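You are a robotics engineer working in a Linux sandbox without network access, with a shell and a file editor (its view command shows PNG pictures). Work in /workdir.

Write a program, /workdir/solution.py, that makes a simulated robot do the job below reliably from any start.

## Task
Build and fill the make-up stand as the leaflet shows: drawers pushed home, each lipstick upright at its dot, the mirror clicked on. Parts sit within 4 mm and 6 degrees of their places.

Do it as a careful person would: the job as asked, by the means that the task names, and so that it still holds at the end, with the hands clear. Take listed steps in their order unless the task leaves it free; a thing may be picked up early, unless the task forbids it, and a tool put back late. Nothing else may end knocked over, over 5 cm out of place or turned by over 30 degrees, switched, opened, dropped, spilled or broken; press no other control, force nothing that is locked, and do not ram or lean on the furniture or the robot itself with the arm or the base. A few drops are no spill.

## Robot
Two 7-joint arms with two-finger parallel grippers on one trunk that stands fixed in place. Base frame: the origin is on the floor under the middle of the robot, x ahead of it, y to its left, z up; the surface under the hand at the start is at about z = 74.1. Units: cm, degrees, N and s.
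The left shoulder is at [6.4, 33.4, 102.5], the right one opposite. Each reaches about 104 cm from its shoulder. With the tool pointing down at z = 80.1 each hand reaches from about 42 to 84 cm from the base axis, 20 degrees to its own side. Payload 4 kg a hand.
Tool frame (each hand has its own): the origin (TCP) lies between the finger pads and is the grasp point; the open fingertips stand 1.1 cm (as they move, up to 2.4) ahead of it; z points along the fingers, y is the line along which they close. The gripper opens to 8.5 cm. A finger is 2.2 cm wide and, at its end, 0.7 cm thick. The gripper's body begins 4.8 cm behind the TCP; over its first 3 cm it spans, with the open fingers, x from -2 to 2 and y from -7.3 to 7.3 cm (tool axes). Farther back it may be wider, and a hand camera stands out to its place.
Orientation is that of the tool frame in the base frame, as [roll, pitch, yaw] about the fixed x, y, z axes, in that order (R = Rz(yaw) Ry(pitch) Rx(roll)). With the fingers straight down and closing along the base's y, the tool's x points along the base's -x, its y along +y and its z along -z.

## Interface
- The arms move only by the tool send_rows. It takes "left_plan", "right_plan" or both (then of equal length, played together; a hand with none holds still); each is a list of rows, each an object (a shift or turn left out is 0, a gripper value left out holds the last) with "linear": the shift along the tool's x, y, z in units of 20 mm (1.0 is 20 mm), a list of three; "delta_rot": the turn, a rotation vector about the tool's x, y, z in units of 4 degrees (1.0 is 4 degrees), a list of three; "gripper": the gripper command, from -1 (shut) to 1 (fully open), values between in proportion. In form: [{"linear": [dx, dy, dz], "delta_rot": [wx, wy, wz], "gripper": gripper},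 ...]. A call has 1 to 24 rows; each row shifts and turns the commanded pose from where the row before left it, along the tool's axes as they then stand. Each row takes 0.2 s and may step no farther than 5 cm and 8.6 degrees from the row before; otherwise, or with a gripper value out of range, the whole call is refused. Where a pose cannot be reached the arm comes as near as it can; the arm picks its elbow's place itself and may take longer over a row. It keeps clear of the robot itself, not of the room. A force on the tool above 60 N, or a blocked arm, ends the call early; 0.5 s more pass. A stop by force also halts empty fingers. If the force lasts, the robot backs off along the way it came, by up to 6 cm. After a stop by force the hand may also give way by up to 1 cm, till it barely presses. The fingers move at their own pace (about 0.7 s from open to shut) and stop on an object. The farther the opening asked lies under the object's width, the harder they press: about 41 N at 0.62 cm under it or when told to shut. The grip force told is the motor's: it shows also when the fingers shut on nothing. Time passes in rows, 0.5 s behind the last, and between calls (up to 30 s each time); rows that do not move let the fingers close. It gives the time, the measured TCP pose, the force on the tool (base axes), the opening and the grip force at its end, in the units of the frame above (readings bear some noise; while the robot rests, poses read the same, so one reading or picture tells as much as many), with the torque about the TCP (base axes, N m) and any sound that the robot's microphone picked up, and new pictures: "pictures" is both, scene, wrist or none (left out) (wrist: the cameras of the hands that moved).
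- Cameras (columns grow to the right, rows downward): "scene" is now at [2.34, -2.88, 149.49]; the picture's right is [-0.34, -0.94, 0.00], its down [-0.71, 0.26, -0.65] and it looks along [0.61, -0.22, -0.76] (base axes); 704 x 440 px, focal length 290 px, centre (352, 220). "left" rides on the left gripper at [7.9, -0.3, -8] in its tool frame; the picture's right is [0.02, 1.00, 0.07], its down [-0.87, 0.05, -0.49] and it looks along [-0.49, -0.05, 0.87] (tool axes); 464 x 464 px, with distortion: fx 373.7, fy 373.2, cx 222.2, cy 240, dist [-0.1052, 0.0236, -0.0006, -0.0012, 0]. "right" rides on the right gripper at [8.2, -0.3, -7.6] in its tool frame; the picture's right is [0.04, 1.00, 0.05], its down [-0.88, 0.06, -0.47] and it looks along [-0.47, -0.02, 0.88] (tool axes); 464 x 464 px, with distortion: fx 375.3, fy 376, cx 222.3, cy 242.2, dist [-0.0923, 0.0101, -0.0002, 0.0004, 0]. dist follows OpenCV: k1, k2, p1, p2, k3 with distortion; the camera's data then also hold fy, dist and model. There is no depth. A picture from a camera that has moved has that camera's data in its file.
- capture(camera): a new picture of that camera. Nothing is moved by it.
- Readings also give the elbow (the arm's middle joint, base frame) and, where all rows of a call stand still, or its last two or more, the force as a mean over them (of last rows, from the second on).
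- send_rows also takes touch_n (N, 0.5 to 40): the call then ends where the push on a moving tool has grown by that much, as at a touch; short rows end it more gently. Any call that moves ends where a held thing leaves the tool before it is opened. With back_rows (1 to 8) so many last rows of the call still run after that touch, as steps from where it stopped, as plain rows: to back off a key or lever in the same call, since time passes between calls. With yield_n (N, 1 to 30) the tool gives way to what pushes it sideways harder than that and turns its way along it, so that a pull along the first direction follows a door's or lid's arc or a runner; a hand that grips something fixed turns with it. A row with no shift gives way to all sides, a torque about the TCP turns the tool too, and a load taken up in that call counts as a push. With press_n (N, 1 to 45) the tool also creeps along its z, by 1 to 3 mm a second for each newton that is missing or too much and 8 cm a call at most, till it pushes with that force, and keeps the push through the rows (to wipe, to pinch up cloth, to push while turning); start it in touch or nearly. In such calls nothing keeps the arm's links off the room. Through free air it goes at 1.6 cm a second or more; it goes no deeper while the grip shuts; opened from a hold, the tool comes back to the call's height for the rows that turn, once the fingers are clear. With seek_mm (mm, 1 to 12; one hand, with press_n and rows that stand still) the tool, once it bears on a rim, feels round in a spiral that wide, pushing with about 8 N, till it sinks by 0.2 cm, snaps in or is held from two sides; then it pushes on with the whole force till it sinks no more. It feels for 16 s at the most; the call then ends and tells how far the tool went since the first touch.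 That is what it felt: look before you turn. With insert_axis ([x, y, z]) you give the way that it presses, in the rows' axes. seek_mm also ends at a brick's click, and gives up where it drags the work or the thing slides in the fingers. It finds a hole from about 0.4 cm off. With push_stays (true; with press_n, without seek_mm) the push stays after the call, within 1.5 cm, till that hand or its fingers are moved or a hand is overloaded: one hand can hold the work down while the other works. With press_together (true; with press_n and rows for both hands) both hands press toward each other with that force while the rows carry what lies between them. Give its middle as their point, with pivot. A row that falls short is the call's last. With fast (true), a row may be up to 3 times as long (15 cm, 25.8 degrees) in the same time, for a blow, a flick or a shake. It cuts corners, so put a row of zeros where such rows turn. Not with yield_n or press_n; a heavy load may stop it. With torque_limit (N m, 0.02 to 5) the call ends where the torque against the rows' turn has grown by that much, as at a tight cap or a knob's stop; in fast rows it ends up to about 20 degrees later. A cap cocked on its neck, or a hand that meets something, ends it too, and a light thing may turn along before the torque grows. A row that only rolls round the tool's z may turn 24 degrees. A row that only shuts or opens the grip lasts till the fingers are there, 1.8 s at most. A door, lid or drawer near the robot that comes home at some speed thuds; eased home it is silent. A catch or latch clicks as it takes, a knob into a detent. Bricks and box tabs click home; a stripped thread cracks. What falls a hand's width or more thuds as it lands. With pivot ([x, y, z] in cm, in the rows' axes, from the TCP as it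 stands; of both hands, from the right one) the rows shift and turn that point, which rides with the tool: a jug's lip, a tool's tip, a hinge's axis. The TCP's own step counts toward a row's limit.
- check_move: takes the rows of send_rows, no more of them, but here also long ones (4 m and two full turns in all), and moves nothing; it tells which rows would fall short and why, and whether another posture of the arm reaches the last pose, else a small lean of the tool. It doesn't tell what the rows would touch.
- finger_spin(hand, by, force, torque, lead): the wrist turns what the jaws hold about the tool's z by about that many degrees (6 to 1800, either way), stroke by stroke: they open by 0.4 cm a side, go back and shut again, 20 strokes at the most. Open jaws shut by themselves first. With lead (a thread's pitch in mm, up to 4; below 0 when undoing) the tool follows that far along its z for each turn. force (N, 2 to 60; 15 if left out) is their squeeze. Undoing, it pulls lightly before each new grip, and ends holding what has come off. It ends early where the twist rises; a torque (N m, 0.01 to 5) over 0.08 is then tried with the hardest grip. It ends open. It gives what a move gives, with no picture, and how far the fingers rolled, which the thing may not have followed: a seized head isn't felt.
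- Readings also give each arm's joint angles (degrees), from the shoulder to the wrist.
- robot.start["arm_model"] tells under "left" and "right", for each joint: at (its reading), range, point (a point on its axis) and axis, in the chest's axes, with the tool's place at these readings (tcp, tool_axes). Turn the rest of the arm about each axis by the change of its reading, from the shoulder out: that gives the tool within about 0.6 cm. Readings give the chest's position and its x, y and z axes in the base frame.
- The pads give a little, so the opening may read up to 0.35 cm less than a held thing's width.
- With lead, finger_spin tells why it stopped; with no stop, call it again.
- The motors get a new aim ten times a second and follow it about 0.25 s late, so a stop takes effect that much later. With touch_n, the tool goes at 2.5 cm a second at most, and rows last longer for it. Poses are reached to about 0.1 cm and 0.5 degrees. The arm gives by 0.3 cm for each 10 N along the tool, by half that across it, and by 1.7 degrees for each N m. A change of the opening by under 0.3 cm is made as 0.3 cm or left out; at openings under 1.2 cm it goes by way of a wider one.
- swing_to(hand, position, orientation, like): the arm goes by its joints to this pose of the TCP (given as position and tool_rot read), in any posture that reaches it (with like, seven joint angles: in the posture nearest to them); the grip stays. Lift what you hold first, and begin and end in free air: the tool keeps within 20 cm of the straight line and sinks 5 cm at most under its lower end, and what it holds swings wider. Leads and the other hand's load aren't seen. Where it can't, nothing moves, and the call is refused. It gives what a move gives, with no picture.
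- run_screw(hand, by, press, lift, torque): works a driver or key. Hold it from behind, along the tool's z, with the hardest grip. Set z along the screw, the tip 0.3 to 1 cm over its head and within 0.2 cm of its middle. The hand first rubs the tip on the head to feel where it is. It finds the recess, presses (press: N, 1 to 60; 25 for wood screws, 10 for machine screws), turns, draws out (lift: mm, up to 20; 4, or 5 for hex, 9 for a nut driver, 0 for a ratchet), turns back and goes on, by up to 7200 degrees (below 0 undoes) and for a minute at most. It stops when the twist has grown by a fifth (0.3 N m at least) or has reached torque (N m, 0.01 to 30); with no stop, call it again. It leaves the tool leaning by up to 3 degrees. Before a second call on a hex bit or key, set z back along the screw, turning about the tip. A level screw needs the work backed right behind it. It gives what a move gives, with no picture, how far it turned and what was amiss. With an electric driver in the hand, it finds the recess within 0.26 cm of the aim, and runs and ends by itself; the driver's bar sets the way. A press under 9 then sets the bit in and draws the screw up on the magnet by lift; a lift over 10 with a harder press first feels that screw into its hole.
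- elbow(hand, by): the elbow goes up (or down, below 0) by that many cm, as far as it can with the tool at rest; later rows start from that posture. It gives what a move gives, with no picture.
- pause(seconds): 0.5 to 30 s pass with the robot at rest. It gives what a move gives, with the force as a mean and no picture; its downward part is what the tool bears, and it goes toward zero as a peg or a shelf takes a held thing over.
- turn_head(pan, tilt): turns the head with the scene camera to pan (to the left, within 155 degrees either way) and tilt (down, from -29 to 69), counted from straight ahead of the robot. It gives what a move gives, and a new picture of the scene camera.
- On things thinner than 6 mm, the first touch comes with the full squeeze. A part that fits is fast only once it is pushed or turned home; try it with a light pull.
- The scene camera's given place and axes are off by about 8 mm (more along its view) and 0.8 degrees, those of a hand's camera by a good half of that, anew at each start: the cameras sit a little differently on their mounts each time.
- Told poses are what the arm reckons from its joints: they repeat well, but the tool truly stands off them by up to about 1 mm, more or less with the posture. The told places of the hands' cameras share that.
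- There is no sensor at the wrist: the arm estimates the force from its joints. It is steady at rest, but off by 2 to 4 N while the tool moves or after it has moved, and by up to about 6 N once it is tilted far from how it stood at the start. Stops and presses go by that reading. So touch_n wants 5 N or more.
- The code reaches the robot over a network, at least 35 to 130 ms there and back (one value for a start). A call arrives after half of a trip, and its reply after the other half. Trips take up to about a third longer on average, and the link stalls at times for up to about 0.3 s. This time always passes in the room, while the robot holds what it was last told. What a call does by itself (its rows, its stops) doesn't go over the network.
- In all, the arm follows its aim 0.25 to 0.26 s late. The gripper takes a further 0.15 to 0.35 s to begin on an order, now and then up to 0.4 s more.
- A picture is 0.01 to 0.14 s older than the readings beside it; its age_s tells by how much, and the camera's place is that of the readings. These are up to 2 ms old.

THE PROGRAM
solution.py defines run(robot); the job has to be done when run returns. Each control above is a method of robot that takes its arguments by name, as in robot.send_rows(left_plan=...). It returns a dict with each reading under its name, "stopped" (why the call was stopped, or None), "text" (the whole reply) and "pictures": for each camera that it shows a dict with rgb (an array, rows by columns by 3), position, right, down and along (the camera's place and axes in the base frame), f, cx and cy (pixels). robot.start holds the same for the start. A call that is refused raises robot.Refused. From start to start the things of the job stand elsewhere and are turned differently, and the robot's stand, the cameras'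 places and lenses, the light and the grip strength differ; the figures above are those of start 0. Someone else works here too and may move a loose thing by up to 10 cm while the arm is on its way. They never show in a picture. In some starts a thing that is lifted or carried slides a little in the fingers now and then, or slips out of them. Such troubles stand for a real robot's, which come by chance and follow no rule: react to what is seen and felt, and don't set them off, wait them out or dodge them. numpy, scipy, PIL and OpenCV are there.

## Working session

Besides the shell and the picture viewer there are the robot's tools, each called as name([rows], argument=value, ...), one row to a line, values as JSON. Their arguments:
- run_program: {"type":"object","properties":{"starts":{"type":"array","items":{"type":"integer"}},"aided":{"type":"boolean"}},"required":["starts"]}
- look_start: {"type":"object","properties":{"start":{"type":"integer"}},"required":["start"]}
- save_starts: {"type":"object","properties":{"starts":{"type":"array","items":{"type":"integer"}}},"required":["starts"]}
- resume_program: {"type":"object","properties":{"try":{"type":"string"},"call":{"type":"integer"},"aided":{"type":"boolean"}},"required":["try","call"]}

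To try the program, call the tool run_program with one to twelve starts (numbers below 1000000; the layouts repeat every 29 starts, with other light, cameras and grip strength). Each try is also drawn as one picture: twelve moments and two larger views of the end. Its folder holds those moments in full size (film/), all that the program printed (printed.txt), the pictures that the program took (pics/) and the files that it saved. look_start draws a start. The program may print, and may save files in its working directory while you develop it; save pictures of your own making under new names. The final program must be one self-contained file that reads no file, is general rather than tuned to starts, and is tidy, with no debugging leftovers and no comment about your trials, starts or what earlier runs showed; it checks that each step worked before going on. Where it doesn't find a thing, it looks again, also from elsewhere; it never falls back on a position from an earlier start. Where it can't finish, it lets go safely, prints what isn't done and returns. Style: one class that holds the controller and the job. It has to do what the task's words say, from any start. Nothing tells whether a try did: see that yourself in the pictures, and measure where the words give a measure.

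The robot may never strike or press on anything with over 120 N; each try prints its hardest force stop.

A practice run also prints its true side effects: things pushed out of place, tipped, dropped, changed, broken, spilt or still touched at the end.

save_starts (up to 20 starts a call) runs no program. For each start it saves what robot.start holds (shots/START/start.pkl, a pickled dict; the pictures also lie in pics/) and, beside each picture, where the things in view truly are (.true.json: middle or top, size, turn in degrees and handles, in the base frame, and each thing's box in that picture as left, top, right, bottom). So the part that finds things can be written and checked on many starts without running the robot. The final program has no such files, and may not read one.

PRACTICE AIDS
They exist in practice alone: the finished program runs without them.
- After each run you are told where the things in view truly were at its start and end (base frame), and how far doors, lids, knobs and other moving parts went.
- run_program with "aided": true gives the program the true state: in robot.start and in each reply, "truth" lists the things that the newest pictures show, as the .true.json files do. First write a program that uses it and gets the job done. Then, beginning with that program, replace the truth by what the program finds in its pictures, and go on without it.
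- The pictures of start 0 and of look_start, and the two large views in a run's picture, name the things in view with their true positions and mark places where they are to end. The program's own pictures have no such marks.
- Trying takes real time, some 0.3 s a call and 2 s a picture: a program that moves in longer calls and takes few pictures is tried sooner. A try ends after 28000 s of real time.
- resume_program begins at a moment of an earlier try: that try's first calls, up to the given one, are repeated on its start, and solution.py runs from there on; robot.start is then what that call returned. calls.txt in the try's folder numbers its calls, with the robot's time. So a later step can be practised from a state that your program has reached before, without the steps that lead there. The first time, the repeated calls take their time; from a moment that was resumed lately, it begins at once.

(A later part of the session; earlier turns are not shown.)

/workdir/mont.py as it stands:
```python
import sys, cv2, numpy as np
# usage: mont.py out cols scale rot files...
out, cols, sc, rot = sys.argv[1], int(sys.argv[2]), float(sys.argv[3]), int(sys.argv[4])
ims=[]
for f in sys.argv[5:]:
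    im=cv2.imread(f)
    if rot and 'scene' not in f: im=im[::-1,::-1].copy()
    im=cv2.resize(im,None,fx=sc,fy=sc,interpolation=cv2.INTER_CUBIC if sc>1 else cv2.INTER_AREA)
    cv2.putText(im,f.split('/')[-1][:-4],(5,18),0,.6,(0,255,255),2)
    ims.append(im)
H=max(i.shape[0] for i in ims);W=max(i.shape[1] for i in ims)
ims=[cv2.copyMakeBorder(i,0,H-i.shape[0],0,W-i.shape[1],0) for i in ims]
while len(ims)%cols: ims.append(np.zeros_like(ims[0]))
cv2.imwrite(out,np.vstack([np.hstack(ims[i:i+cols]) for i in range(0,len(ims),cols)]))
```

View /workdir/v/a.jpg

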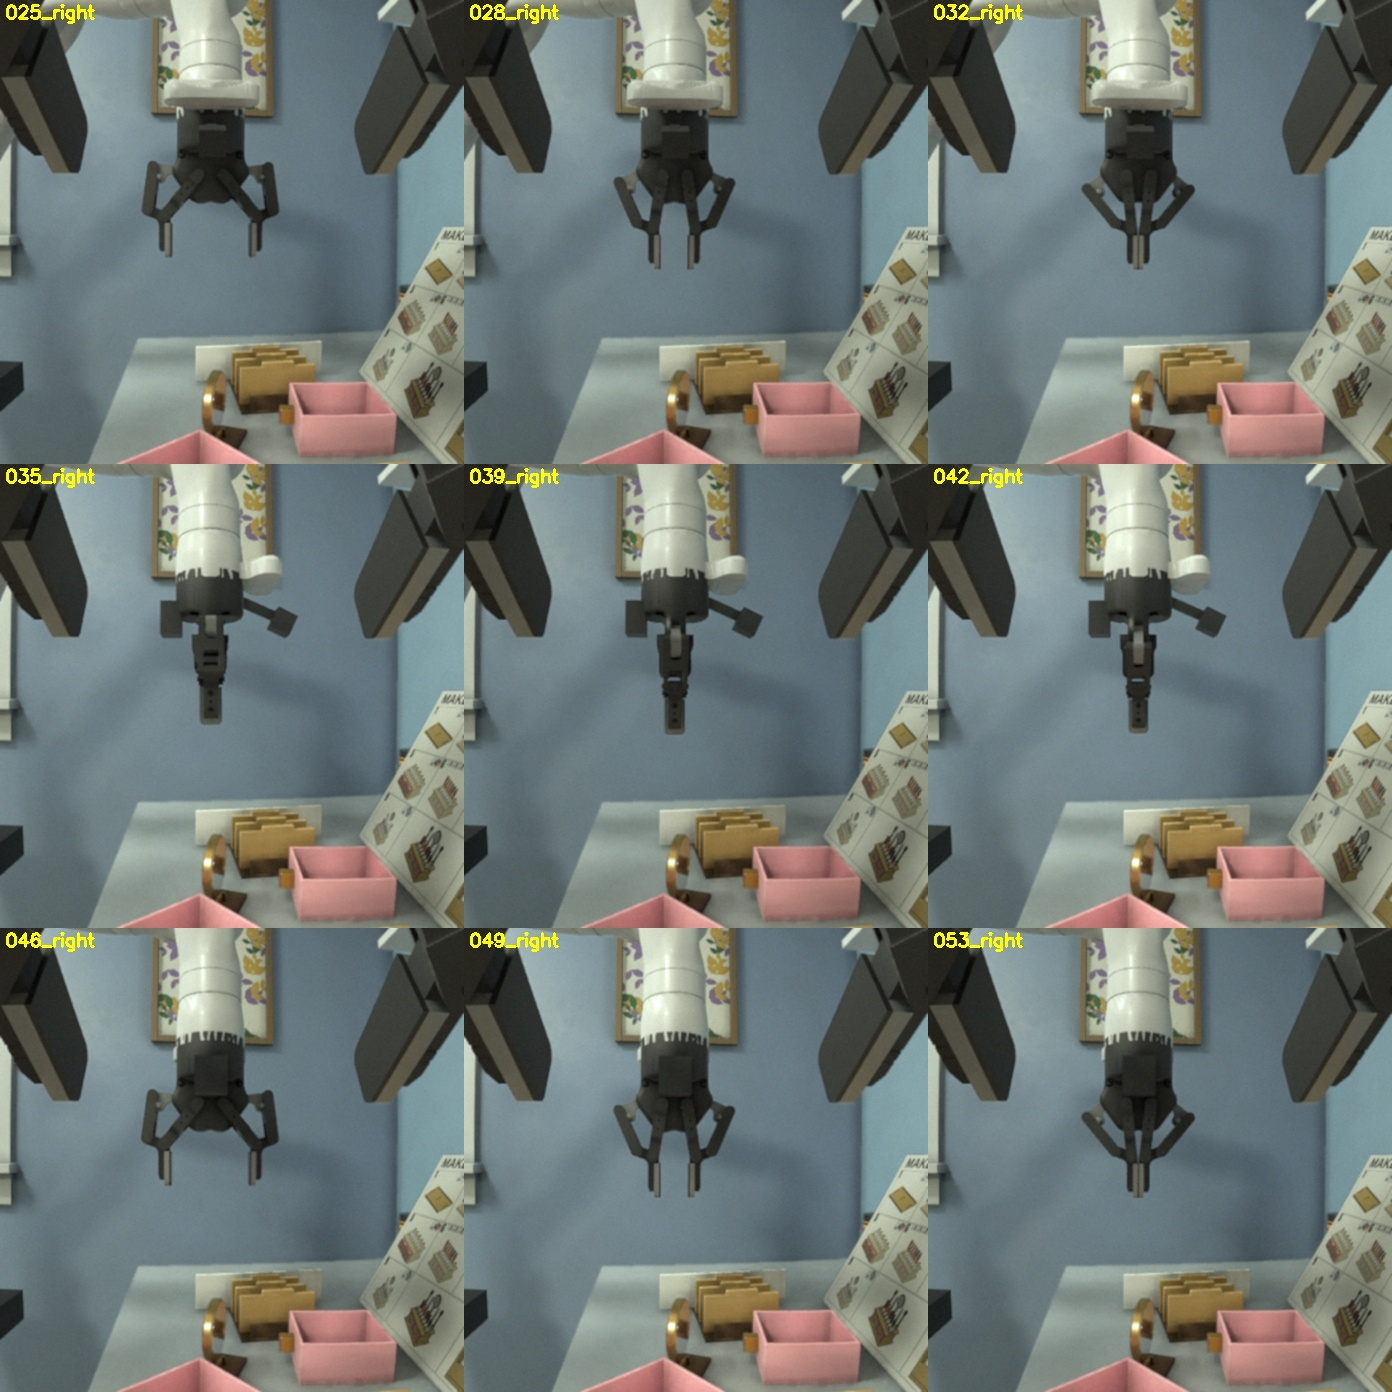

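```bash
cd /workdir && cat > vt.py <<'EOF'
import numpy as np, cv2, json, pickle
from scipy.spatial.transform import Rotation as Rot
np.set_printoptions(precision=3,suppress=True,linewidth=200)
def load(f):
    c=json.load(open(f[:-4]+'.json')); c['rgb']=cv2.imread(f)[:,:,::-1].copy(); return c
def proj(c,P):
    R=np.array([c['right'],c['down'],c['along']]); q=(P-np.array(c['position']))@R.T
    x=q[...,0]/q[...,2];y=q[...,1]/q[...,2]
    k1,k2,p1,p2,k3=c.get('dist',[0]*5); r=x*x+y*y; g=1+k1*r+k2*r*r
    return np.stack([c['f']*(x*g+2*p1*x*y+p2*(r+2*x*x))+c['cx']-.5, c.get('fy',c['f'])*(y*g+p1*(r+2*y*y)+2*p2*x*y)+c['cy']-.5],-1)
def ortho(c,o,u,v,ur,vr,ppc=40,grid=1,gamma=1):
    a=np.arange(ur[0],ur[1],1/ppc);b=np.arange(vr[0],vr[1],1/ppc)
    P=np.array(o)+a[None,:,None]*np.array(u)+b[:,None,None]*np.array(v)
    m=proj(c,P).astype(np.float32)
    im=cv2.remap(c['rgb'][:,:,::-1].copy(),m[...,0],m[...,1],cv2.INTER_CUBIC)
    im=(255*(im/255.)**gamma).astype(np.uint8)
    if grid:
        for x in np.arange(np.ceil(ur[0]),ur[1],grid):
            for y in np.arange(np.ceil(vr[0]),vr[1],grid):
                cv2.circle(im,(int(round((x-ur[0])*ppc)),int(round((y-vr[0])*ppc))),2 if x%5==0 and y%5==0 else 1,(0,0,255) if x==0 or y==0 else (0,255,0),-1)
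    return im
EOF
python - <<'EOF'
from vt import *
D=pickle.load(open('runs/006_start1/hand.pkl','rb'))
ims=[]
for k in (0,1,2,5):
    st,r=D[k];c=r['pictures']['right'];R=Rot.from_euler('xyz',st['left_tool_rot'],degrees=True).as_matrix()
    ims.append(ortho(c,st['left_position'],R[:,0] if k==5 else R[:,1],R[:,2],(-7,11) if k==5 else (-8,8),(-19,4),28,gamma=.6))
cv2.imwrite('v/a.jpg',np.hstack(ims))
EOF
```

```text
(no output)
```

View /workdir/v/a.jpg

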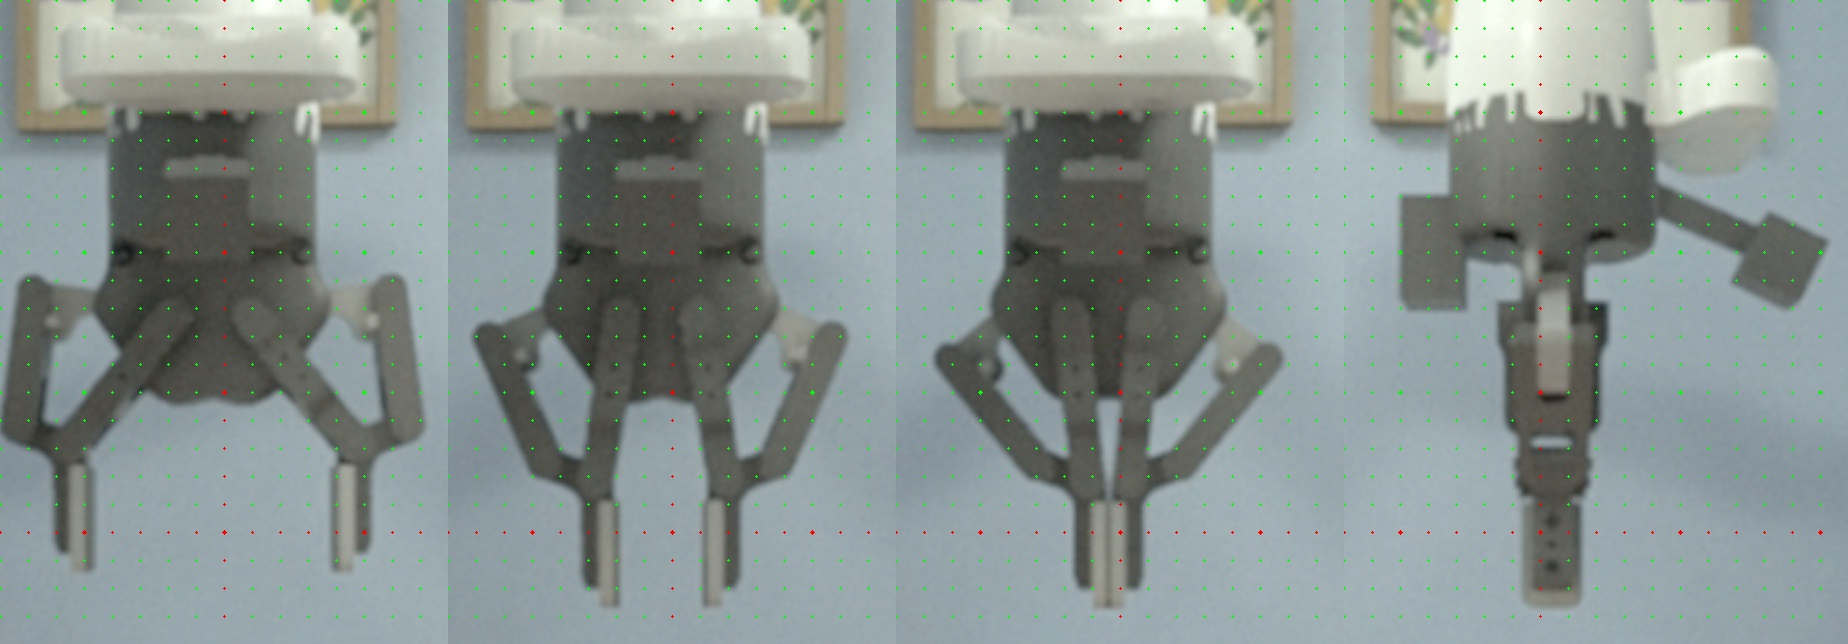

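```bash
cd /workdir && python - <<'EOF'
from vt import *
ims=[]
for i,h in ((1,'left'),(4,'right'),(9,'left')):
    s=pickle.load(open(f'shots/{i}/start.pkl','rb'));c=s['pictures'][h]
    R=Rot.from_euler('xyz',s[h+'_tool_rot'],degrees=True).as_matrix();p=np.array(s[h+'_position'])
    im=cv2.resize((255*(c['rgb'][:,:,::-1]/255)**.6).astype(np.uint8),None,fx=4,fy=4,interpolation=cv2.INTER_CUBIC)
    g=s[h+'_opening']/2
    for sg in (-1,1):
        for x in (-1.1,1.1):
            for y in (g,g+.72):
                for z in (-2.65,1.1):
                    u=proj(c,p+R@np.array([x,sg*y,z])); cv2.circle(im,tuple(map(int,(u+.5)*4)),3,(0,0,255),-1)
    ims.append(im[1080:])
cv2.imwrite('v/a.jpg',cv2.resize(np.vstack(ims),None,fx=.75,fy=.75))
for i in range(0,29,2):
    s=pickle.load(open(f'shots/{i}/start.pkl','rb'))
    o=''
    for h in ('left','right'):
        c=s['pictures'][h];R=Rot.from_euler('xyz',s[h+'_tool_rot'],degrees=True).as_matrix();p=np.array(s[h+'_position'])
        o+=f"{np.round(R.T@(c['position']-p),1)} {np.round(R.T@c['along'],2)} {c['f']} {s[h+'_opening']} {np.round(p)} | "
    print(o,s['pictures']['scene']['f'],s['head pan, tilt'])
EOF
```

```text
[ 7.8 -0.4 -8. ] [-0.49 -0.05  0.87] 373.7 8.51 [ 37.  -3. 100.] | [ 8.3 -0.3 -7.6] [-0.47 -0.02  0.88] 375.3 8.51 [ 50. -56. 100.] |  289.7 [-19.9, 49.3]
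[ 8.2  0.4 -8.1] [-0.42  0.02  0.91] 378.0 8.51 [ 53.  39. 107.] | [ 7.7  0.4 -7.7] [-0.5  -0.04  0.87] 348.7 8.51 [ 53. -11.  99.] |  263.9 [28.8, 44.8]
[ 7.8 -0.5 -7.8] [-0.41  0.    0.91] 360.8 8.52 [ 44.  14. 107.] | [ 7.5  0.4 -7.7] [-0.4   0.04  0.91] 367.4 8.52 [ 49. -24. 104.] |  339.2 [0.2, 51.4]
[ 7.9 -0.8 -8.2] [-0.46 -0.03  0.89] 395.3 8.52 [ 47.  27. 101.] | [ 7.7 -0.2 -8. ] [-0.43  0.05  0.9 ] 386.6 8.52 [ 52. -17.  99.] |  265.6 [13.6, 50.5]
[ 7.4 -0.1 -7.8] [-0.47  0.03  0.88] 423.8 8.53 [ 48.  25. 107.] | [ 8.2  0.3 -8.3] [-0.47  0.04  0.88] 392.7 8.53 [ 51. -20. 103.] |  266.6 [8.1, 50.7]
[ 7.8 -0.5 -7.8] [-0.42 -0.05  0.9 ] 371.6 8.5 [ 37.  -4. 100.] | [ 7.7 -0.1 -8. ] [-0.42  0.01  0.91] 347.7 8.5 [ 44. -53. 110.] |  274.4 [-16.1, 52.0]
[ 8.3 -0.4 -8.2] [-0.5  -0.03  0.87] 339.9 8.51 [ 54.   1. 107.] | [ 8.2  0.5 -7.8] [-0.5   0.05  0.86] 390.8 8.51 [ 49. -43. 107.] |  269.0 [-9.1, 47.5]
[ 7.7 -0.6 -7.9] [-0.43 -0.07  0.9 ] 367.0 8.51 [ 45.  10. 104.] | [ 7.9 -0.2 -7.9] [-0.48 -0.01  0.88] 349.6 8.51 [ 49. -24.  98.] |  338.3 [-2.5, 54.5]
[ 7.8 -0.3 -7.9] [-0.39 -0.    0.92] 389.6 8.53 [ 38.   3. 103.] | [ 7.5 -0.1 -7.6] [-0.47 -0.01  0.88] 353.9 8.53 [ 50. -46. 100.] |  355.5 [-9.1, 55.2]
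[ 7.9 -0.5 -8.2] [-0.37  0.01  0.93] 363.0 8.53 [ 44.  12. 104.] | [ 8.2 -0.6 -8.1] [-0.49 -0.01  0.87] 330.9 8.53 [ 48. -26. 101.] |  307.0 [0.1, 50.9]
[ 8.2  0.  -7.6] [-0.5  -0.06  0.86] 335.1 8.51 [ 42.  20. 108.] | [ 7.7 -0.1 -8.1] [-0.45  0.01  0.9 ] 412.4 8.51 [ 48. -26. 105.] |  310.1 [-0.9, 56.4]
[ 8.1 -0.1 -7.7] [-0.4   0.01  0.92] 414.5 8.53 [ 38.   1. 101.] | [ 8.4 -0.2 -8.1] [-0.43 -0.05  0.9 ] 352.3 8.53 [ 52. -46. 106.] |  322.2 [-4.5, 51.6]
[ 7.8  0.3 -7.9] [-0.38 -0.07  0.92] 385.4 8.52 [ 51.  20. 102.] | [ 8.1  0.4 -8.3] [-0.42 -0.    0.91] 362.5 8.52 [ 50. -21.  97.] |  298.2 [18.7, 45.9]
[ 8.3 -0.5 -8.2] [-0.41 -0.02  0.91] 362.3 8.53 [ 47.  27. 107.] | [ 8.2 -0.4 -8. ] [-0.46 -0.02  0.89] 374.1 8.53 [ 45.  -9. 107.] |  313.2 [19.2, 50.6]
[ 7.5  0.1 -7.9] [-0.38  0.01  0.92] 354.8 8.53 [ 49.  23. 106.] | [ 8.2  0.3 -7.8] [-0.49 -0.06  0.87] 348.7 8.53 [ 52. -16. 101.] |  298.2 [6.6, 53.9]
```

View /workdir/v/a.jpg

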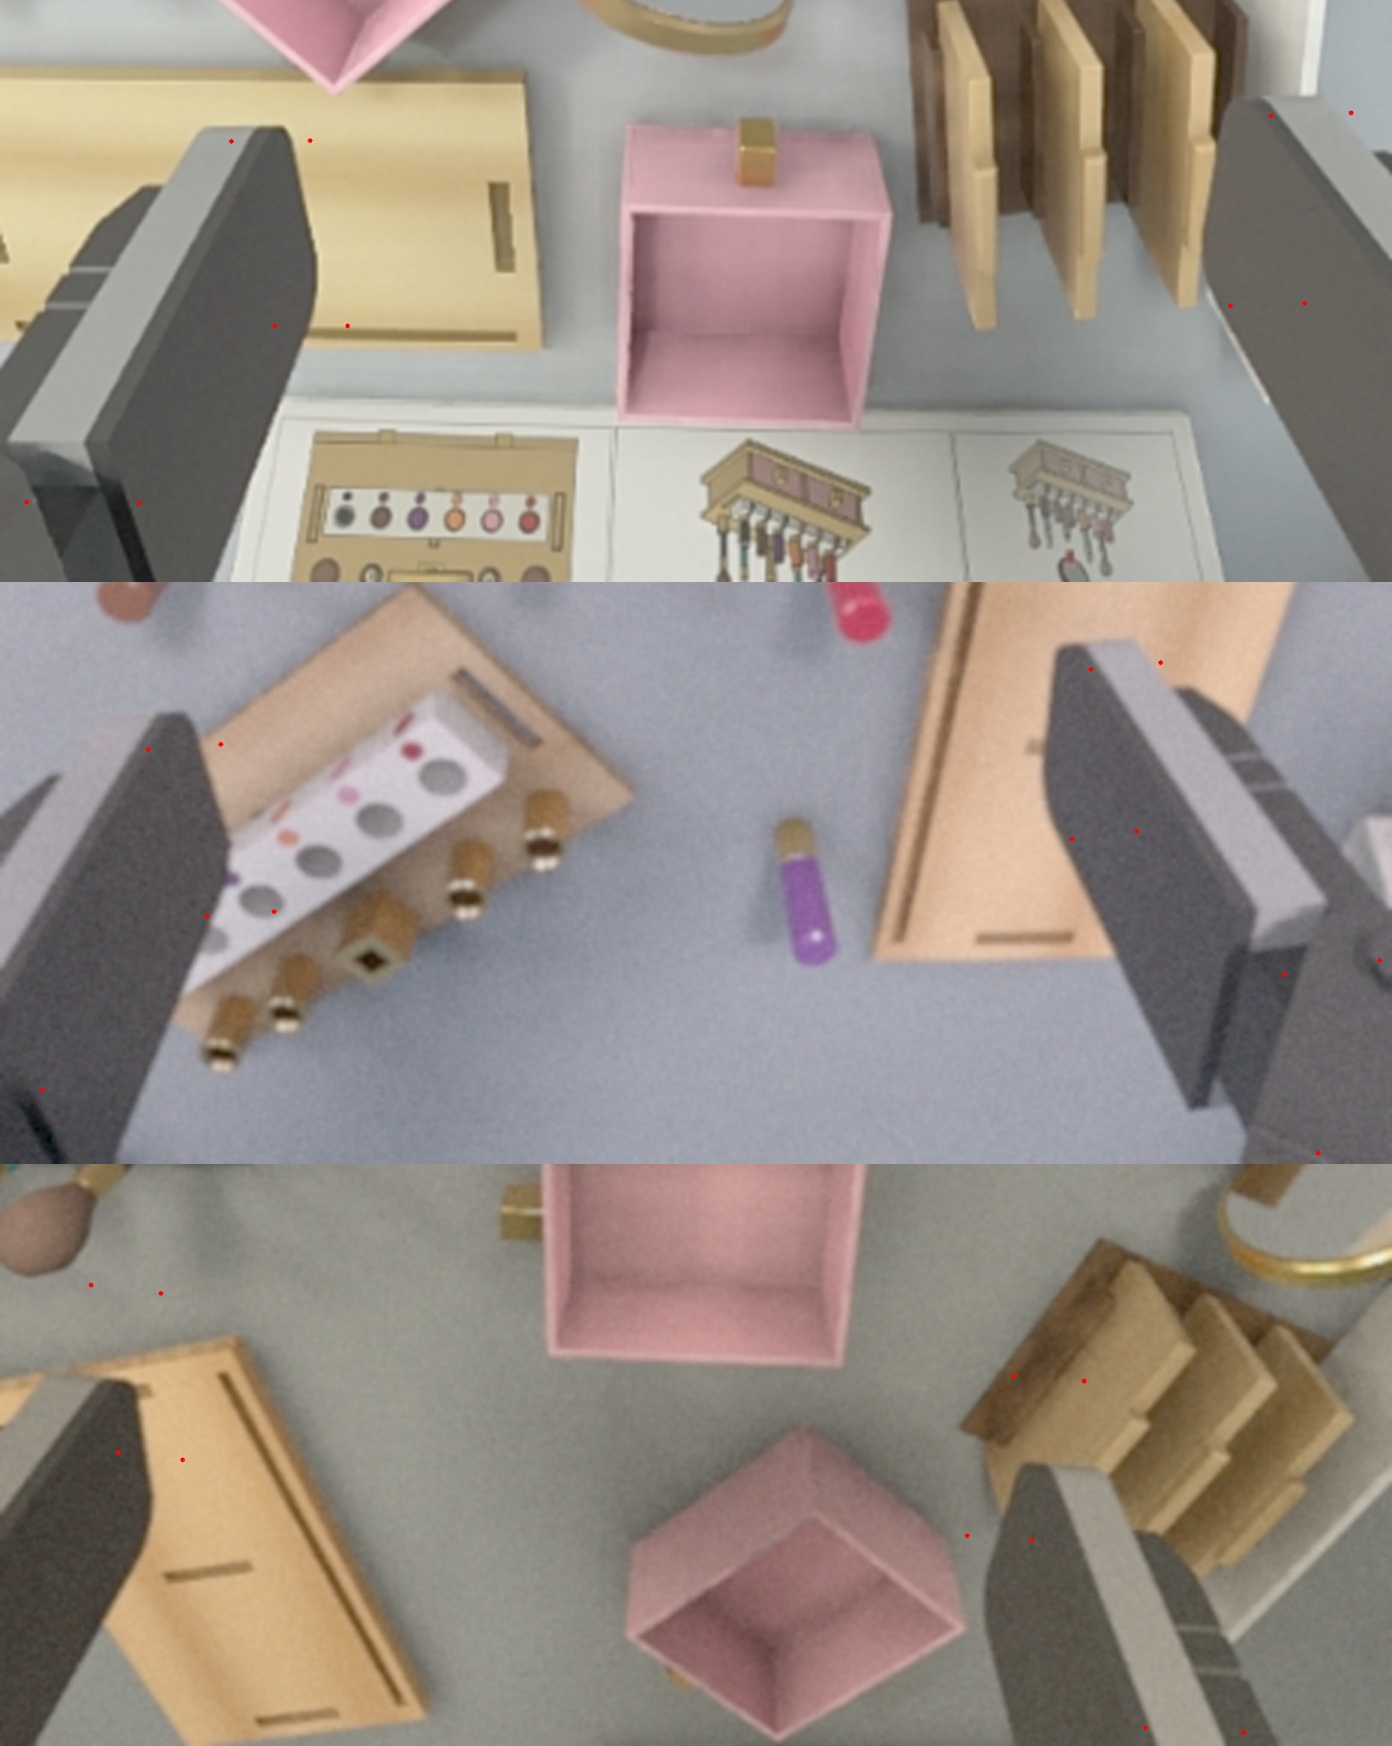

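```bash
cd /workdir && df -h . | tail -1 && mkdir -p src && cat > src/a_geo.py <<'EOF'
"""Builds and fills the make-up stand. Lengths are in cm, angles in degrees, poses are 4 x 4 matrices."""
import itertools
from types import SimpleNamespace as Record

import cv2
import numpy as np
from scipy.spatial.transform import Rotation

# ---------------------------------------------------------------- poses

X, Y, Z = np.eye(3)
norm = np.linalg.norm


def pose(place=(0, 0, 0), axes=np.eye(3)):
    result = np.eye(4)
    result[:3, :3], result[:3, 3] = axes, place
    return result


def shift(x=0., y=0., z=0.):
    return pose((x, y, z))


def turn(axis, angle=1.):
    return pose(axes=cv2.Rodrigues(np.radians(angle) * np.asarray(axis, float))[0])


def inverse(frame):
    return pose(-frame[:3, 3] @ frame[:3, :3], frame[:3, :3].T)


def apply(frame, points):
    return np.asarray(points) @ frame[:3, :3].T + frame[:3, 3]


def rotation_vector(frame):
    return Rotation.from_matrix(frame[:3, :3]).as_rotvec(degrees=True)


def nudged(frame, step):
    """The frame shifted by step[:3] and turned by step[3:6], in its own axes."""
    return frame @ pose(step[:3]) @ turn(step[3:6])


def difference(start, end):
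    """The step for which nudged(start, step) is end."""
    between = inverse(start) @ end
    return np.r_[between[:3, 3], rotation_vector(between)]


def apart(first, second):
    """Distance and angle between two poses."""
    step = difference(first, second)
    return norm(step[:3]), norm(step[3:])


def unit(vectors):
    return vectors / np.maximum(norm(vectors, axis=-1, keepdims=True), 1e-9)


def wrapped(angle, period=360.):
    return (angle + period / 2) % period - period / 2


def heading(vector):
    return np.degrees(np.arctan2(vector[1], vector[0]))


def angle_between(first, second):
    return np.degrees(np.arctan2(norm(np.cross(first, second)), np.dot(first, second)))


def aligning(start, end):
    """The smallest turn that takes one direction into another."""
    return turn(unit(np.cross(start, end)), angle_between(start, end))


# ---------------------------------------------------------------- arms

SIDES = {'left': 1, 'right': -1}
UPPER_ARM, FOREARM, WRIST_TO_TCP = 42.08, 31.44, 30.95
FINGERS_DOWN = turn(X, 180)


def shoulder(hand):
    return np.array([6., 33. * SIDES[hand], 102.5])


def posture(hand, tools, swivel=0.):
    """Joint angles for an array of tool poses, with the elbow swivelled from straight up."""
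    tools = np.asarray(tools)
    reach = tools[:, :3, 3] - WRIST_TO_TCP * tools[:, :3, 2] - shoulder(hand)
    length = np.clip(norm(reach, axis=1, keepdims=True), 15, UPPER_ARM + FOREARM - 1e-3)
    ahead = unit(reach)
    across = unit(np.cross(Z, ahead))
    up = np.cos(np.radians(swivel)) * np.cross(ahead, across) + np.sin(np.radians(swivel)) * across
    along = (UPPER_ARM ** 2 - FOREARM ** 2 + length ** 2) / (2 * length)
    elbow = along * ahead + np.sqrt(UPPER_ARM ** 2 - along ** 2) * up
    hinge = np.cross(up, ahead)
    upper, lower = (np.stack([np.cross(hinge, link), hinge, link], axis=2)
                    for link in (unit(elbow), unit(length * ahead - elbow)))
    wrist = lower.transpose(0, 2, 1) @ tools[:, :3, :3] * [-1, -1, 1]

    def ball_joint(m):
        return [np.arctan2(m[:, 1, 2], m[:, 0, 2]), np.arccos(np.clip(m[:, 2, 2], -1, 1)),
                np.arctan2(m[:, 2, 1], -m[:, 2, 0])]

    bend = np.arccos(np.clip((upper[:, :, 2] * lower[:, :, 2]).sum(1), -1, 1))
    side = SIDES[hand]
    return np.degrees(ball_joint(upper) + [bend] + ball_joint(wrist)).T * [-side, 1, side, 1, side, 1, side]


def ease(hand, tools):
    """Degrees that the tightest joint has to spare at each tool pose; negative where out of reach."""
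    best = np.full(len(tools), -np.inf)
    for swivel in (0, -25, 25):
        q = posture(hand, tools, swivel)
        spare = np.min([q[:, 3] - 22, 138 - q[:, 3], 160 - abs(q[:, 4]), 112 - q[:, 5], 2 * (q[:, 5] - 12),
                        166 - abs(q[:, 6])], axis=0)
        best = np.maximum(best, spare - abs(swivel) / 5)
    return best


def route(hand, start, end, roll):
    """Poses from start to end in small steps; the tool spins the way round that the last joint allows."""
    swing = rotation_vector(aligning(start[:3, 2], end[:3, 2]))
    spin = heading((inverse(turn(swing) @ start) @ end)[:, 0])

    def steps(angle):
        count = int(max(norm(end[:3, 3] - start[:3, 3]) / 4.5, np.hypot(angle, norm(swing)) / 8.2)) + 1
        return [pose(start[:3, 3] * (1 - t) + end[:3, 3] * t, (turn(swing, t) @ start @ turn(Z, angle * t))[:3, :3])
                for t in np.arange(1, count + 1) / count]

    path = steps(spin)
    rolls = np.unwrap(posture(hand, [start] + path)[:, 6], period=360)
    final = rolls[-1] + 360 * round((roll - rolls[0]) / 360)
    if abs(final) > 180:
        path = steps(spin - 360 * np.sign(final) * SIDES[hand])
    return path
EOF
cat > src/t_mot.py <<'EOF'
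import pickle
class M:
    def __init__(self, robot):
        self.robot=robot; self.state=robot.start; self.aim={h:self.tool(h) for h in SIDES}; self.D=[]
    def tool(self,h):
        return pose(self.state[h+'_position'],Rotation.from_euler('xyz',self.state[h+'_tool_rot'],degrees=True).as_matrix())
    def follow(self, paths, opening=None, pictures=None, **kw):
        count=max(map(len,paths.values())); plans={}
        for h,path in paths.items():
            path=[self.aim[h]]+path+path[-1:]*(count-len(path))
            rows=[]
            for a,b in zip(path,path[1:]):
                d=difference(a,b); row={'linear':(d[:3]/2).tolist(),'delta_rot':(d[3:]/4).tolist()}
                if opening is not None: row['gripper']=float(np.clip(opening/4.25-1,-1,1))
                rows.append(row)
            plans[h]=rows; self.aim[h]=path[-1]
        for i in range(0,count,24):
            k=dict(kw)
            if pictures and i+24>=count: k['pictures']=pictures
            self.state=self.robot.send_rows(**{h+'_plan':r[i:i+24] for h,r in plans.items()},**k)
            if self.state['stopped']: print('STOP',self.state['stopped']); break
        for h in paths:
            d,a=apart(self.aim[h],self.tool(h))
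            if d>.3 or a>1.5 or self.state['stopped']:
                print('off',h,round(d,2),round(a,1),self.state[h+'_joint angles'],posture(h,[self.aim[h]]).round()); self.aim[h]=self.tool(h)
        if pictures: self.D.append(self.state)
    def go(self, goals, still=0, **kw):
        self.follow({h:route(h,self.aim[h],g,self.state[h+'_joint angles'][6])+[g]*still for h,g in goals.items()},**kw)
EOF
cat > e1.py <<'EOF'
def run(robot):
    m=M(robot); m.D.append(robot.start)
    m.go({h:shift(0,0,112-m.aim[h][2,3])@m.aim[h] for h in SIDES})
    def at(h,y,x=58,z=112): return shift(x,y*SIDES[h],z)@turn(Y,-35)@FINGERS_DOWN
    m.go({'left':at('left',10),'right':at('right',52)},still=2,pictures='wrist')
    print(m.state['left_joint angles'],posture('left',[m.aim['left']]).round(),m.state['right_joint angles'],posture('right',[m.aim['right']]).round())
    m.go({'left':at('left',31),'right':at('right',31)},still=2,pictures='wrist')
    m.go({'left':at('left',52),'right':at('right',10)},still=2,pictures='wrist')
    park={h:shift(42,62*s,108)@turn(Z,30*s)@turn(Y,-15)@FINGERS_DOWN for h,s in SIDES.items()}
    m.go(park,still=2,opening=3.5,pictures='wrist')
    m.D.append(robot.turn_head(pan=0,tilt=50))
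    for s in m.D:
        for c in s['pictures'].values(): c['rgb']=cv2.imencode('.png',c['rgb'])[1]
    pickle.dump(m.D,open('survey.pkl','wb'))
EOF
cat src/a_geo.py src/t_mot.py e1.py > solution.py
```

```text
/dev/vda        252G  1.5G   80G   2% /
```

run_program(starts=[0,2,5,9], aided=true)

```text
start 0: the program ran to its end; ended at 17 s after 7 calls; force stops 0; side effects: none; picture: runs/007_start0/film.png
truly, at the start (base frame, cm): make-up stand base middle [65.2, -16.5, 74.8], turned 160.0 degrees; upright panel middle [72.3, 28.7, 78.0], turned 129.0 degrees; upright panel middle [75.9, 25.0, 78.0], turned 129.0 degrees; upright panel middle [78.3, 22.0, 78.0], turned 129.0 degrees; white back panel middle [71.1, 31.0, 77.6], turned -141.0 degrees; pink drawer middle [50.4, 5.2, 76.7], turned -121.0 degrees; pink drawer middle [72.1, 2.3, 76.7], turned -85.0 degrees; top deck middle [69.4, -49.9, 75.9], turned -76.0 degrees; ruby lipstick middle [36.5, -54.4, 77.5], turned 29.0 degrees; rose lipstick middle [53.4, -45.1, 77.5], turned 79.0 degrees; coral lipstick middle [61.9, -28.7, 77.5], turned 40.0 degrees; plum lipstick middle [49.6, -62.4, 77.5], turned -172.0 degrees; cocoa lipstick middle [45.1, -27.3, 77.5], turned -4.0 degrees; onyx lipstick middle [41.9, -23.6, 77.5], turned -83.0 degrees; black powder brush middle [44.7, -36.0, 80.9], turned 147.0 degrees; teal shadow brush middle [44.5, -40.3, 80.1], turned 172.0 degrees
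truly, at the end (base frame, cm): make-up stand base middle [65.2, -16.5, 74.8], turned 160.0 degrees; upright panel middle [72.3, 28.7, 78.0], turned 129.0 degrees; upright panel middle [75.9, 25.0, 78.0], turned 129.0 degrees; upright panel middle [78.3, 22.0, 78.0], turned 129.0 degrees; white back panel middle [71.1, 31.0, 77.6], turned -141.0 degrees; pink drawer middle [50.4, 5.2, 76.7], turned -121.0 degrees; pink drawer middle [72.1, 2.3, 76.7], turned -85.0 degrees; top deck middle [69.4, -49.9, 75.9], turned -76.0 degrees; ruby lipstick middle [36.5, -54.4, 77.5], turned 29.0 degrees; rose lipstick middle [53.4, -45.1, 77.5], turned 79.0 degrees; coral lipstick middle [61.9, -28.7, 77.5], turned 40.0 degrees; plum lipstick middle [49.6, -62.4, 77.5], turned -172.0 degrees; cocoa lipstick middle [45.1, -27.3, 77.5], turned -4.0 degrees; onyx lipstick middle [41.9, -23.6, 77.5], turned -83.0 degrees; black powder brush middle [44.7, -36.0, 80.9], turned 147.0 degrees; teal shadow brush middle [44.5, -40.3, 80.1], turned 172.0 degrees
[52.8, 14.6, 25.4, 87.2, 13.5, 49.5, -35.8] [[ 34.  14.   0.  87.  24.  52. -44.]] [-25.5, 11.3, 4.4, 90.4, -23.0, 49.1, 40.2] [[-29.  11.   0.  90. -22.  49.  39.]]

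start 2: the program ran to its end; ended at 17 s after 7 calls; force stops 0; side effects: none; picture: runs/007_start2/film.png
truly, at the start (base frame, cm): make-up stand base middle [64.9, 18.9, 74.8], turned -78.0 degrees; upright panel middle [58.9, 63.1, 78.1], turned 136.0 degrees; upright panel middle [63.3, 59.7, 78.1], turned 135.0 degrees; upright panel middle [65.5, 58.9, 78.1], turned 136.0 degrees; white back panel middle [57.7, 65.2, 77.7], turned -135.0 degrees; pink drawer middle [45.2, 29.3, 76.8], turned -168.0 degrees; pink drawer middle [66.6, 42.2, 76.8], turned 101.0 degrees; top deck middle [85.3, -8.7, 75.9], turned -178.0 degrees; ruby lipstick middle [61.4, -8.5, 77.7], turned -128.0 degrees; rose lipstick middle [57.6, -25.6, 77.7], turned 74.0 degrees; coral lipstick middle [70.4, -21.4, 77.7], turned 24.0 degrees; plum lipstick middle [66.2, 3.3, 77.7], turned -41.0 degrees; cocoa lipstick middle [63.3, -15.7, 77.7], turned -98.0 degrees; onyx lipstick middle [65.4, -7.2, 77.7], turned -97.0 degrees; black powder brush middle [48.5, -0.1, 81.1], turned 77.0 degrees; teal shadow brush middle [49.3, -4.4, 80.3], turned -79.0 degrees
truly, at the end (base frame, cm): make-up stand base middle [64.9, 18.9, 74.8], turned -78.0 degrees; upright panel middle [58.9, 63.1, 78.1], turned 136.0 degrees; upright panel middle [63.3, 59.7, 78.1], turned 135.0 degrees; upright panel middle [65.5, 58.9, 78.1], turned 136.0 degrees; white back panel middle [57.7, 65.2, 77.7], turned -135.0 degrees; pink drawer middle [45.2, 29.3, 76.8], turned -168.0 degrees; pink drawer middle [66.6, 42.2, 76.8], turned 101.0 degrees; top deck middle [85.3, -8.7, 75.9], turned -178.0 degrees; ruby lipstick middle [61.4, -8.5, 77.7], turned -128.0 degrees; rose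 lipstick middle [57.6, -25.6, 77.7], turned 74.0 degrees; coral lipstick middle [70.4, -21.4, 77.7], turned 24.0 degrees; plum lipstick middle [66.2, 3.3, 77.7], turned -41.0 degrees; cocoa lipstick middle [63.3, -15.7, 77.7], turned -98.0 degrees; onyx lipstick middle [65.4, -7.2, 77.7], turned -97.0 degrees; black powder brush middle [48.5, -0.1, 81.1], turned 77.0 degrees; teal shadow brush middle [49.3, -4.4, 80.3], turned -79.0 degrees
[28.6, 14.7, -6.7, 86.1, 26.5, 52.4, -46.1] [[ 34.  14.   0.  87.  24.  52. -44.]] [-26.4, 11.4, 3.5, 90.3, -22.9, 49.2, 40.1] [[-29.  11.   0.  90. -22.  49.  39.]]

start 5: the program ran to its end; ended at 16 s after 7 calls; force stops 0; side effects: none; picture: runs/007_start5/film.png
truly, at the start (base frame, cm): make-up stand base middle [64.5, 7.7, 74.6], turned -163.0 degrees; upright panel middle [59.2, 48.0, 77.9], turned 64.0 degrees; upright panel middle [58.4, 44.0, 77.9], turned 64.0 degrees; upright panel middle [56.7, 40.6, 77.9], turned 64.0 degrees; white back panel middle [61.8, 51.0, 77.5], turned -26.0 degrees; pink drawer middle [50.2, 23.8, 76.6], turned -41.0 degrees; pink drawer middle [70.0, 32.8, 76.6], turned -52.0 degrees; top deck middle [93.9, -7.4, 75.7], turned -88.0 degrees; ruby lipstick middle [80.3, -30.5, 77.4], turned -38.0 degrees; rose lipstick middle [64.8, -2.4, 77.4], turned 43.0 degrees; coral lipstick middle [77.9, -24.2, 77.4], turned 69.0 degrees; plum lipstick middle [68.8, -12.1, 77.4], turned 77.0 degrees; cocoa lipstick middle [59.5, -11.4, 77.4], turned 161.0 degrees; onyx lipstick middle [66.7, -22.1, 77.4], turned 56.0 degrees; black powder brush middle [55.0, -19.7, 80.8], turned 14.0 degrees; teal shadow brush middle [61.7, -37.9, 80.0], turned -161.0 degrees
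truly, at the end (base frame, cm): make-up stand base middle [64.5, 7.7, 74.6], turned -163.0 degrees; upright panel middle [59.2, 48.0, 77.9], turned 64.0 degrees; upright panel middle [58.4, 44.0, 77.9], turned 64.0 degrees; upright panel middle [56.7, 40.6, 77.9], turned 64.0 degrees; white back panel middle [61.8, 51.0, 77.5], turned -26.0 degrees; pink drawer middle [50.2, 23.8, 76.6], turned -41.0 degrees; pink drawer middle [70.0, 32.8, 76.6], turned -52.0 degrees; top deck middle [93.9, -7.4, 75.7], turned -88.0 degrees; ruby lipstick middle [80.3, -30.5, 77.4], turned -38.0 degrees; rose lipstick middle [64.8, -2.4, 77.4], turned 43.0 degrees; coral lipstick middle [77.9, -24.2, 77.4], turned 69.0 degrees; plum lipstick middle [68.8, -12.1, 77.4], turned 77.0 degrees; cocoa lipstick middle [59.5, -11.4, 77.4], turned 161.0 degrees; onyx lipstick middle [66.7, -22.1, 77.4], turned 56.0 degrees; black powder brush middle [55.0, -19.7, 80.8], turned 14.0 degrees; teal shadow brush middle [61.7, -37.9, 80.0], turned -161.0 degrees
[26.7, 14.7, -9.3, 86.1, 27.4, 52.7, -46.5] [[ 34.  14.   0.  87.  24.  52. -44.]] [-65.1, 17.1, -47.8, 88.9, -0.3, 46.6, 22.4] [[-29.  11.   0.  90. -22.  49.  39.]]

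start 9: the program ran to its end; ended at 16 s after 7 calls; force stops 0; side effects: none; picture: runs/007_start9/film.png
truly, at the start (base frame, cm): make-up stand base middle [84.8, -11.9, 74.5], turned 20.0 degrees; upright panel middle [69.6, 34.9, 77.8], turned 69.0 degrees; upright panel middle [68.2, 31.2, 77.8], turned 70.0 degrees; upright panel middle [66.9, 27.6, 77.8], turned 70.0 degrees; white back panel middle [70.9, 38.6, 77.4], turned -20.0 degrees; pink drawer middle [60.0, 9.9, 76.5], turned 4.0 degrees; pink drawer middle [80.9, 16.7, 76.5], turned 50.0 degrees; top deck middle [93.1, -39.6, 75.6], turned 2.0 degrees; ruby lipstick middle [55.7, -43.3, 77.3], turned -101.0 degrees; rose lipstick middle [66.2, -52.2, 77.3], turned -69.0 degrees; coral lipstick middle [60.1, -39.0, 77.3], turned 48.0 degrees; plum lipstick middle [75.0, -25.6, 77.3], turned -117.0 degrees; cocoa lipstick middle [76.0, -31.6, 77.3], turned -97.0 degrees; onyx lipstick middle [64.6, -22.2, 77.3], turned -107.0 degrees; black powder brush middle [57.3, -10.2, 80.7], turned 69.0 degrees; teal shadow brush middle [57.8, -14.6, 79.9], turned 142.0 degrees
truly, at the end (base frame, cm): make-up stand base middle [84.8, -11.9, 74.5], turned 20.0 degrees; upright panel middle [69.6, 34.9, 77.8], turned 69.0 degrees; upright panel middle [68.2, 31.2, 77.8], turned 70.0 degrees; upright panel middle [66.9, 27.6, 77.8], turned 70.0 degrees; white back panel middle [70.9, 38.6, 77.4], turned -20.0 degrees; pink drawer middle [60.0, 9.9, 76.5], turned 4.0 degrees; pink drawer middle [80.9, 16.7, 76.5], turned 50.0 degrees; top deck middle [93.1, -39.6, 75.6], turned 2.0 degrees; ruby lipstick middle [55.7, -43.3, 77.3], turned -101.0 degrees; rose lipstick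 middle [66.2, -52.2, 77.3], turned -69.0 degrees; coral lipstick middle [60.1, -39.0, 77.3], turned 48.0 degrees; plum lipstick middle [75.0, -25.6, 77.3], turned -117.0 degrees; cocoa lipstick middle [76.0, -31.6, 77.3], turned -97.0 degrees; onyx lipstick middle [64.6, -22.2, 77.3], turned -107.0 degrees; black powder brush middle [57.3, -10.2, 80.7], turned 69.0 degrees; teal shadow brush middle [57.8, -14.6, 79.9], turned 142.0 degrees
[43.1, 14.2, 12.4, 86.7, 19.0, 50.7, -40.3] [[ 34.  14.   0.  87.  24.  52. -44.]] [-63.7, 16.7, -46.0, 88.8, -1.0, 46.8, 23.1] [[-29.  11.   0.  90. -22.  49.  39.]]
```

```bash
cd /workdir; ls runs; python mont.py v/a.jpg 5 0.8 0 $(ls runs/*_start9/pics/*.png | tail -n +4 | head -8);
```

```text
002_start1
004_start1
005_start1
006_start1
007_start0
007_start2
007_start5
007_start9
```

View /workdir/v/a.jpg

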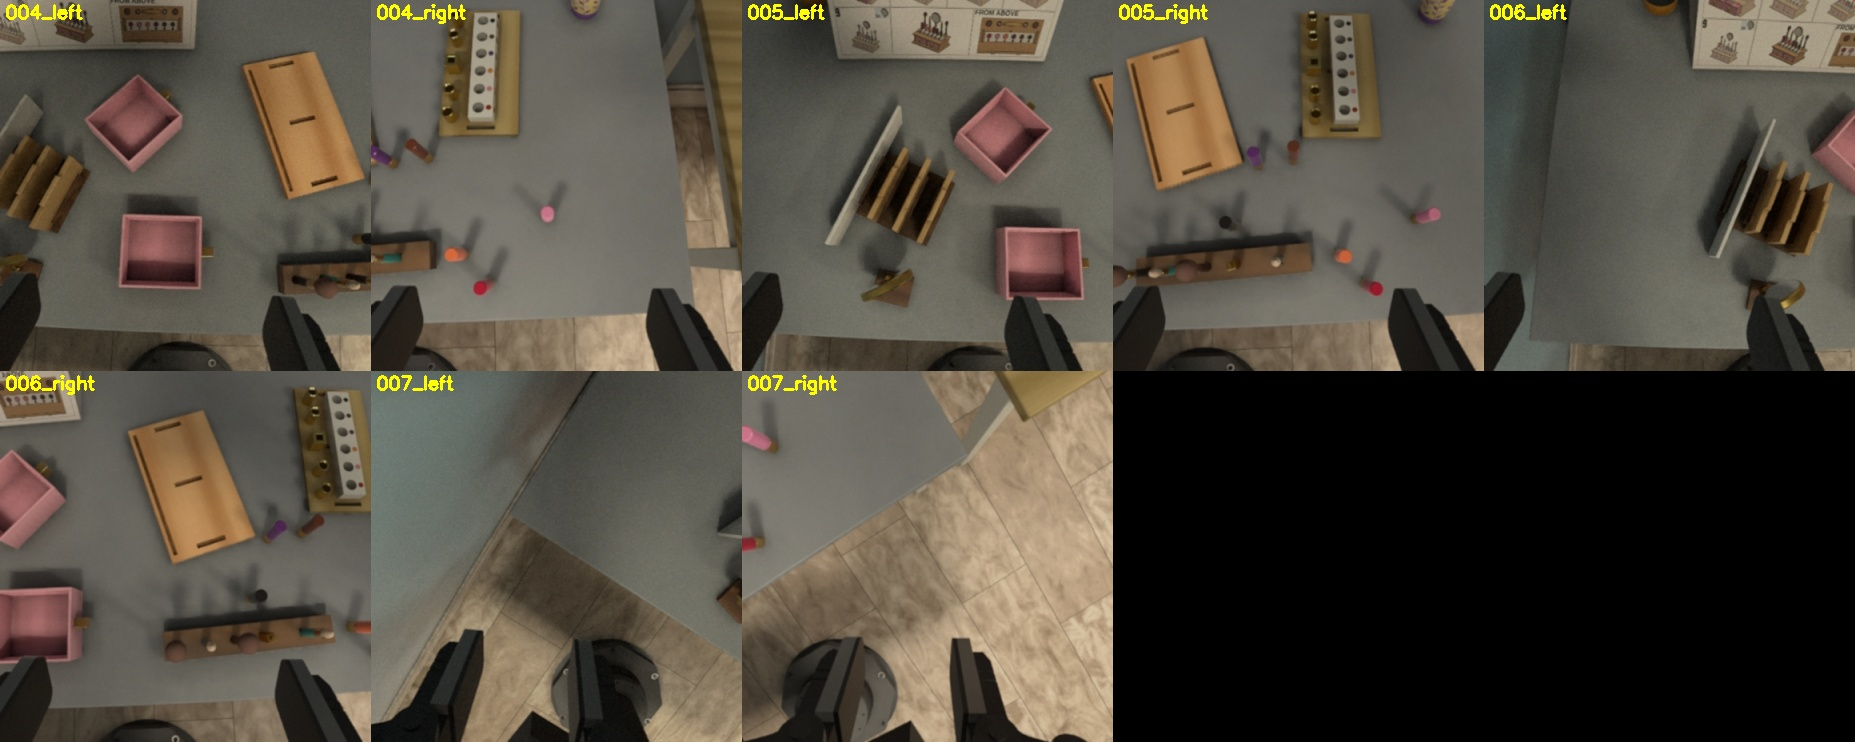

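```bash
cd /workdir && python - <<'EOF'
from vt import *
ims=[]
for i in (0,10,15,19,13,2,26,25,28):
    s=pickle.load(open(f'shots/{i}/start.pkl','rb'))
    im=ortho(s['pictures']['scene'],[0,0,74],[0,-1,0],[-1,0,0],(-110,100),(-130,-20),3,grid=10); cv2.putText(im,str(i),(5,25),0,1,(0,255,255),2); ims.append(im)
cv2.imwrite('v/a.jpg',np.vstack([np.hstack(ims[i:i+3]) for i in (0,3,6)]))
EOF
```

```text
(no output)
```

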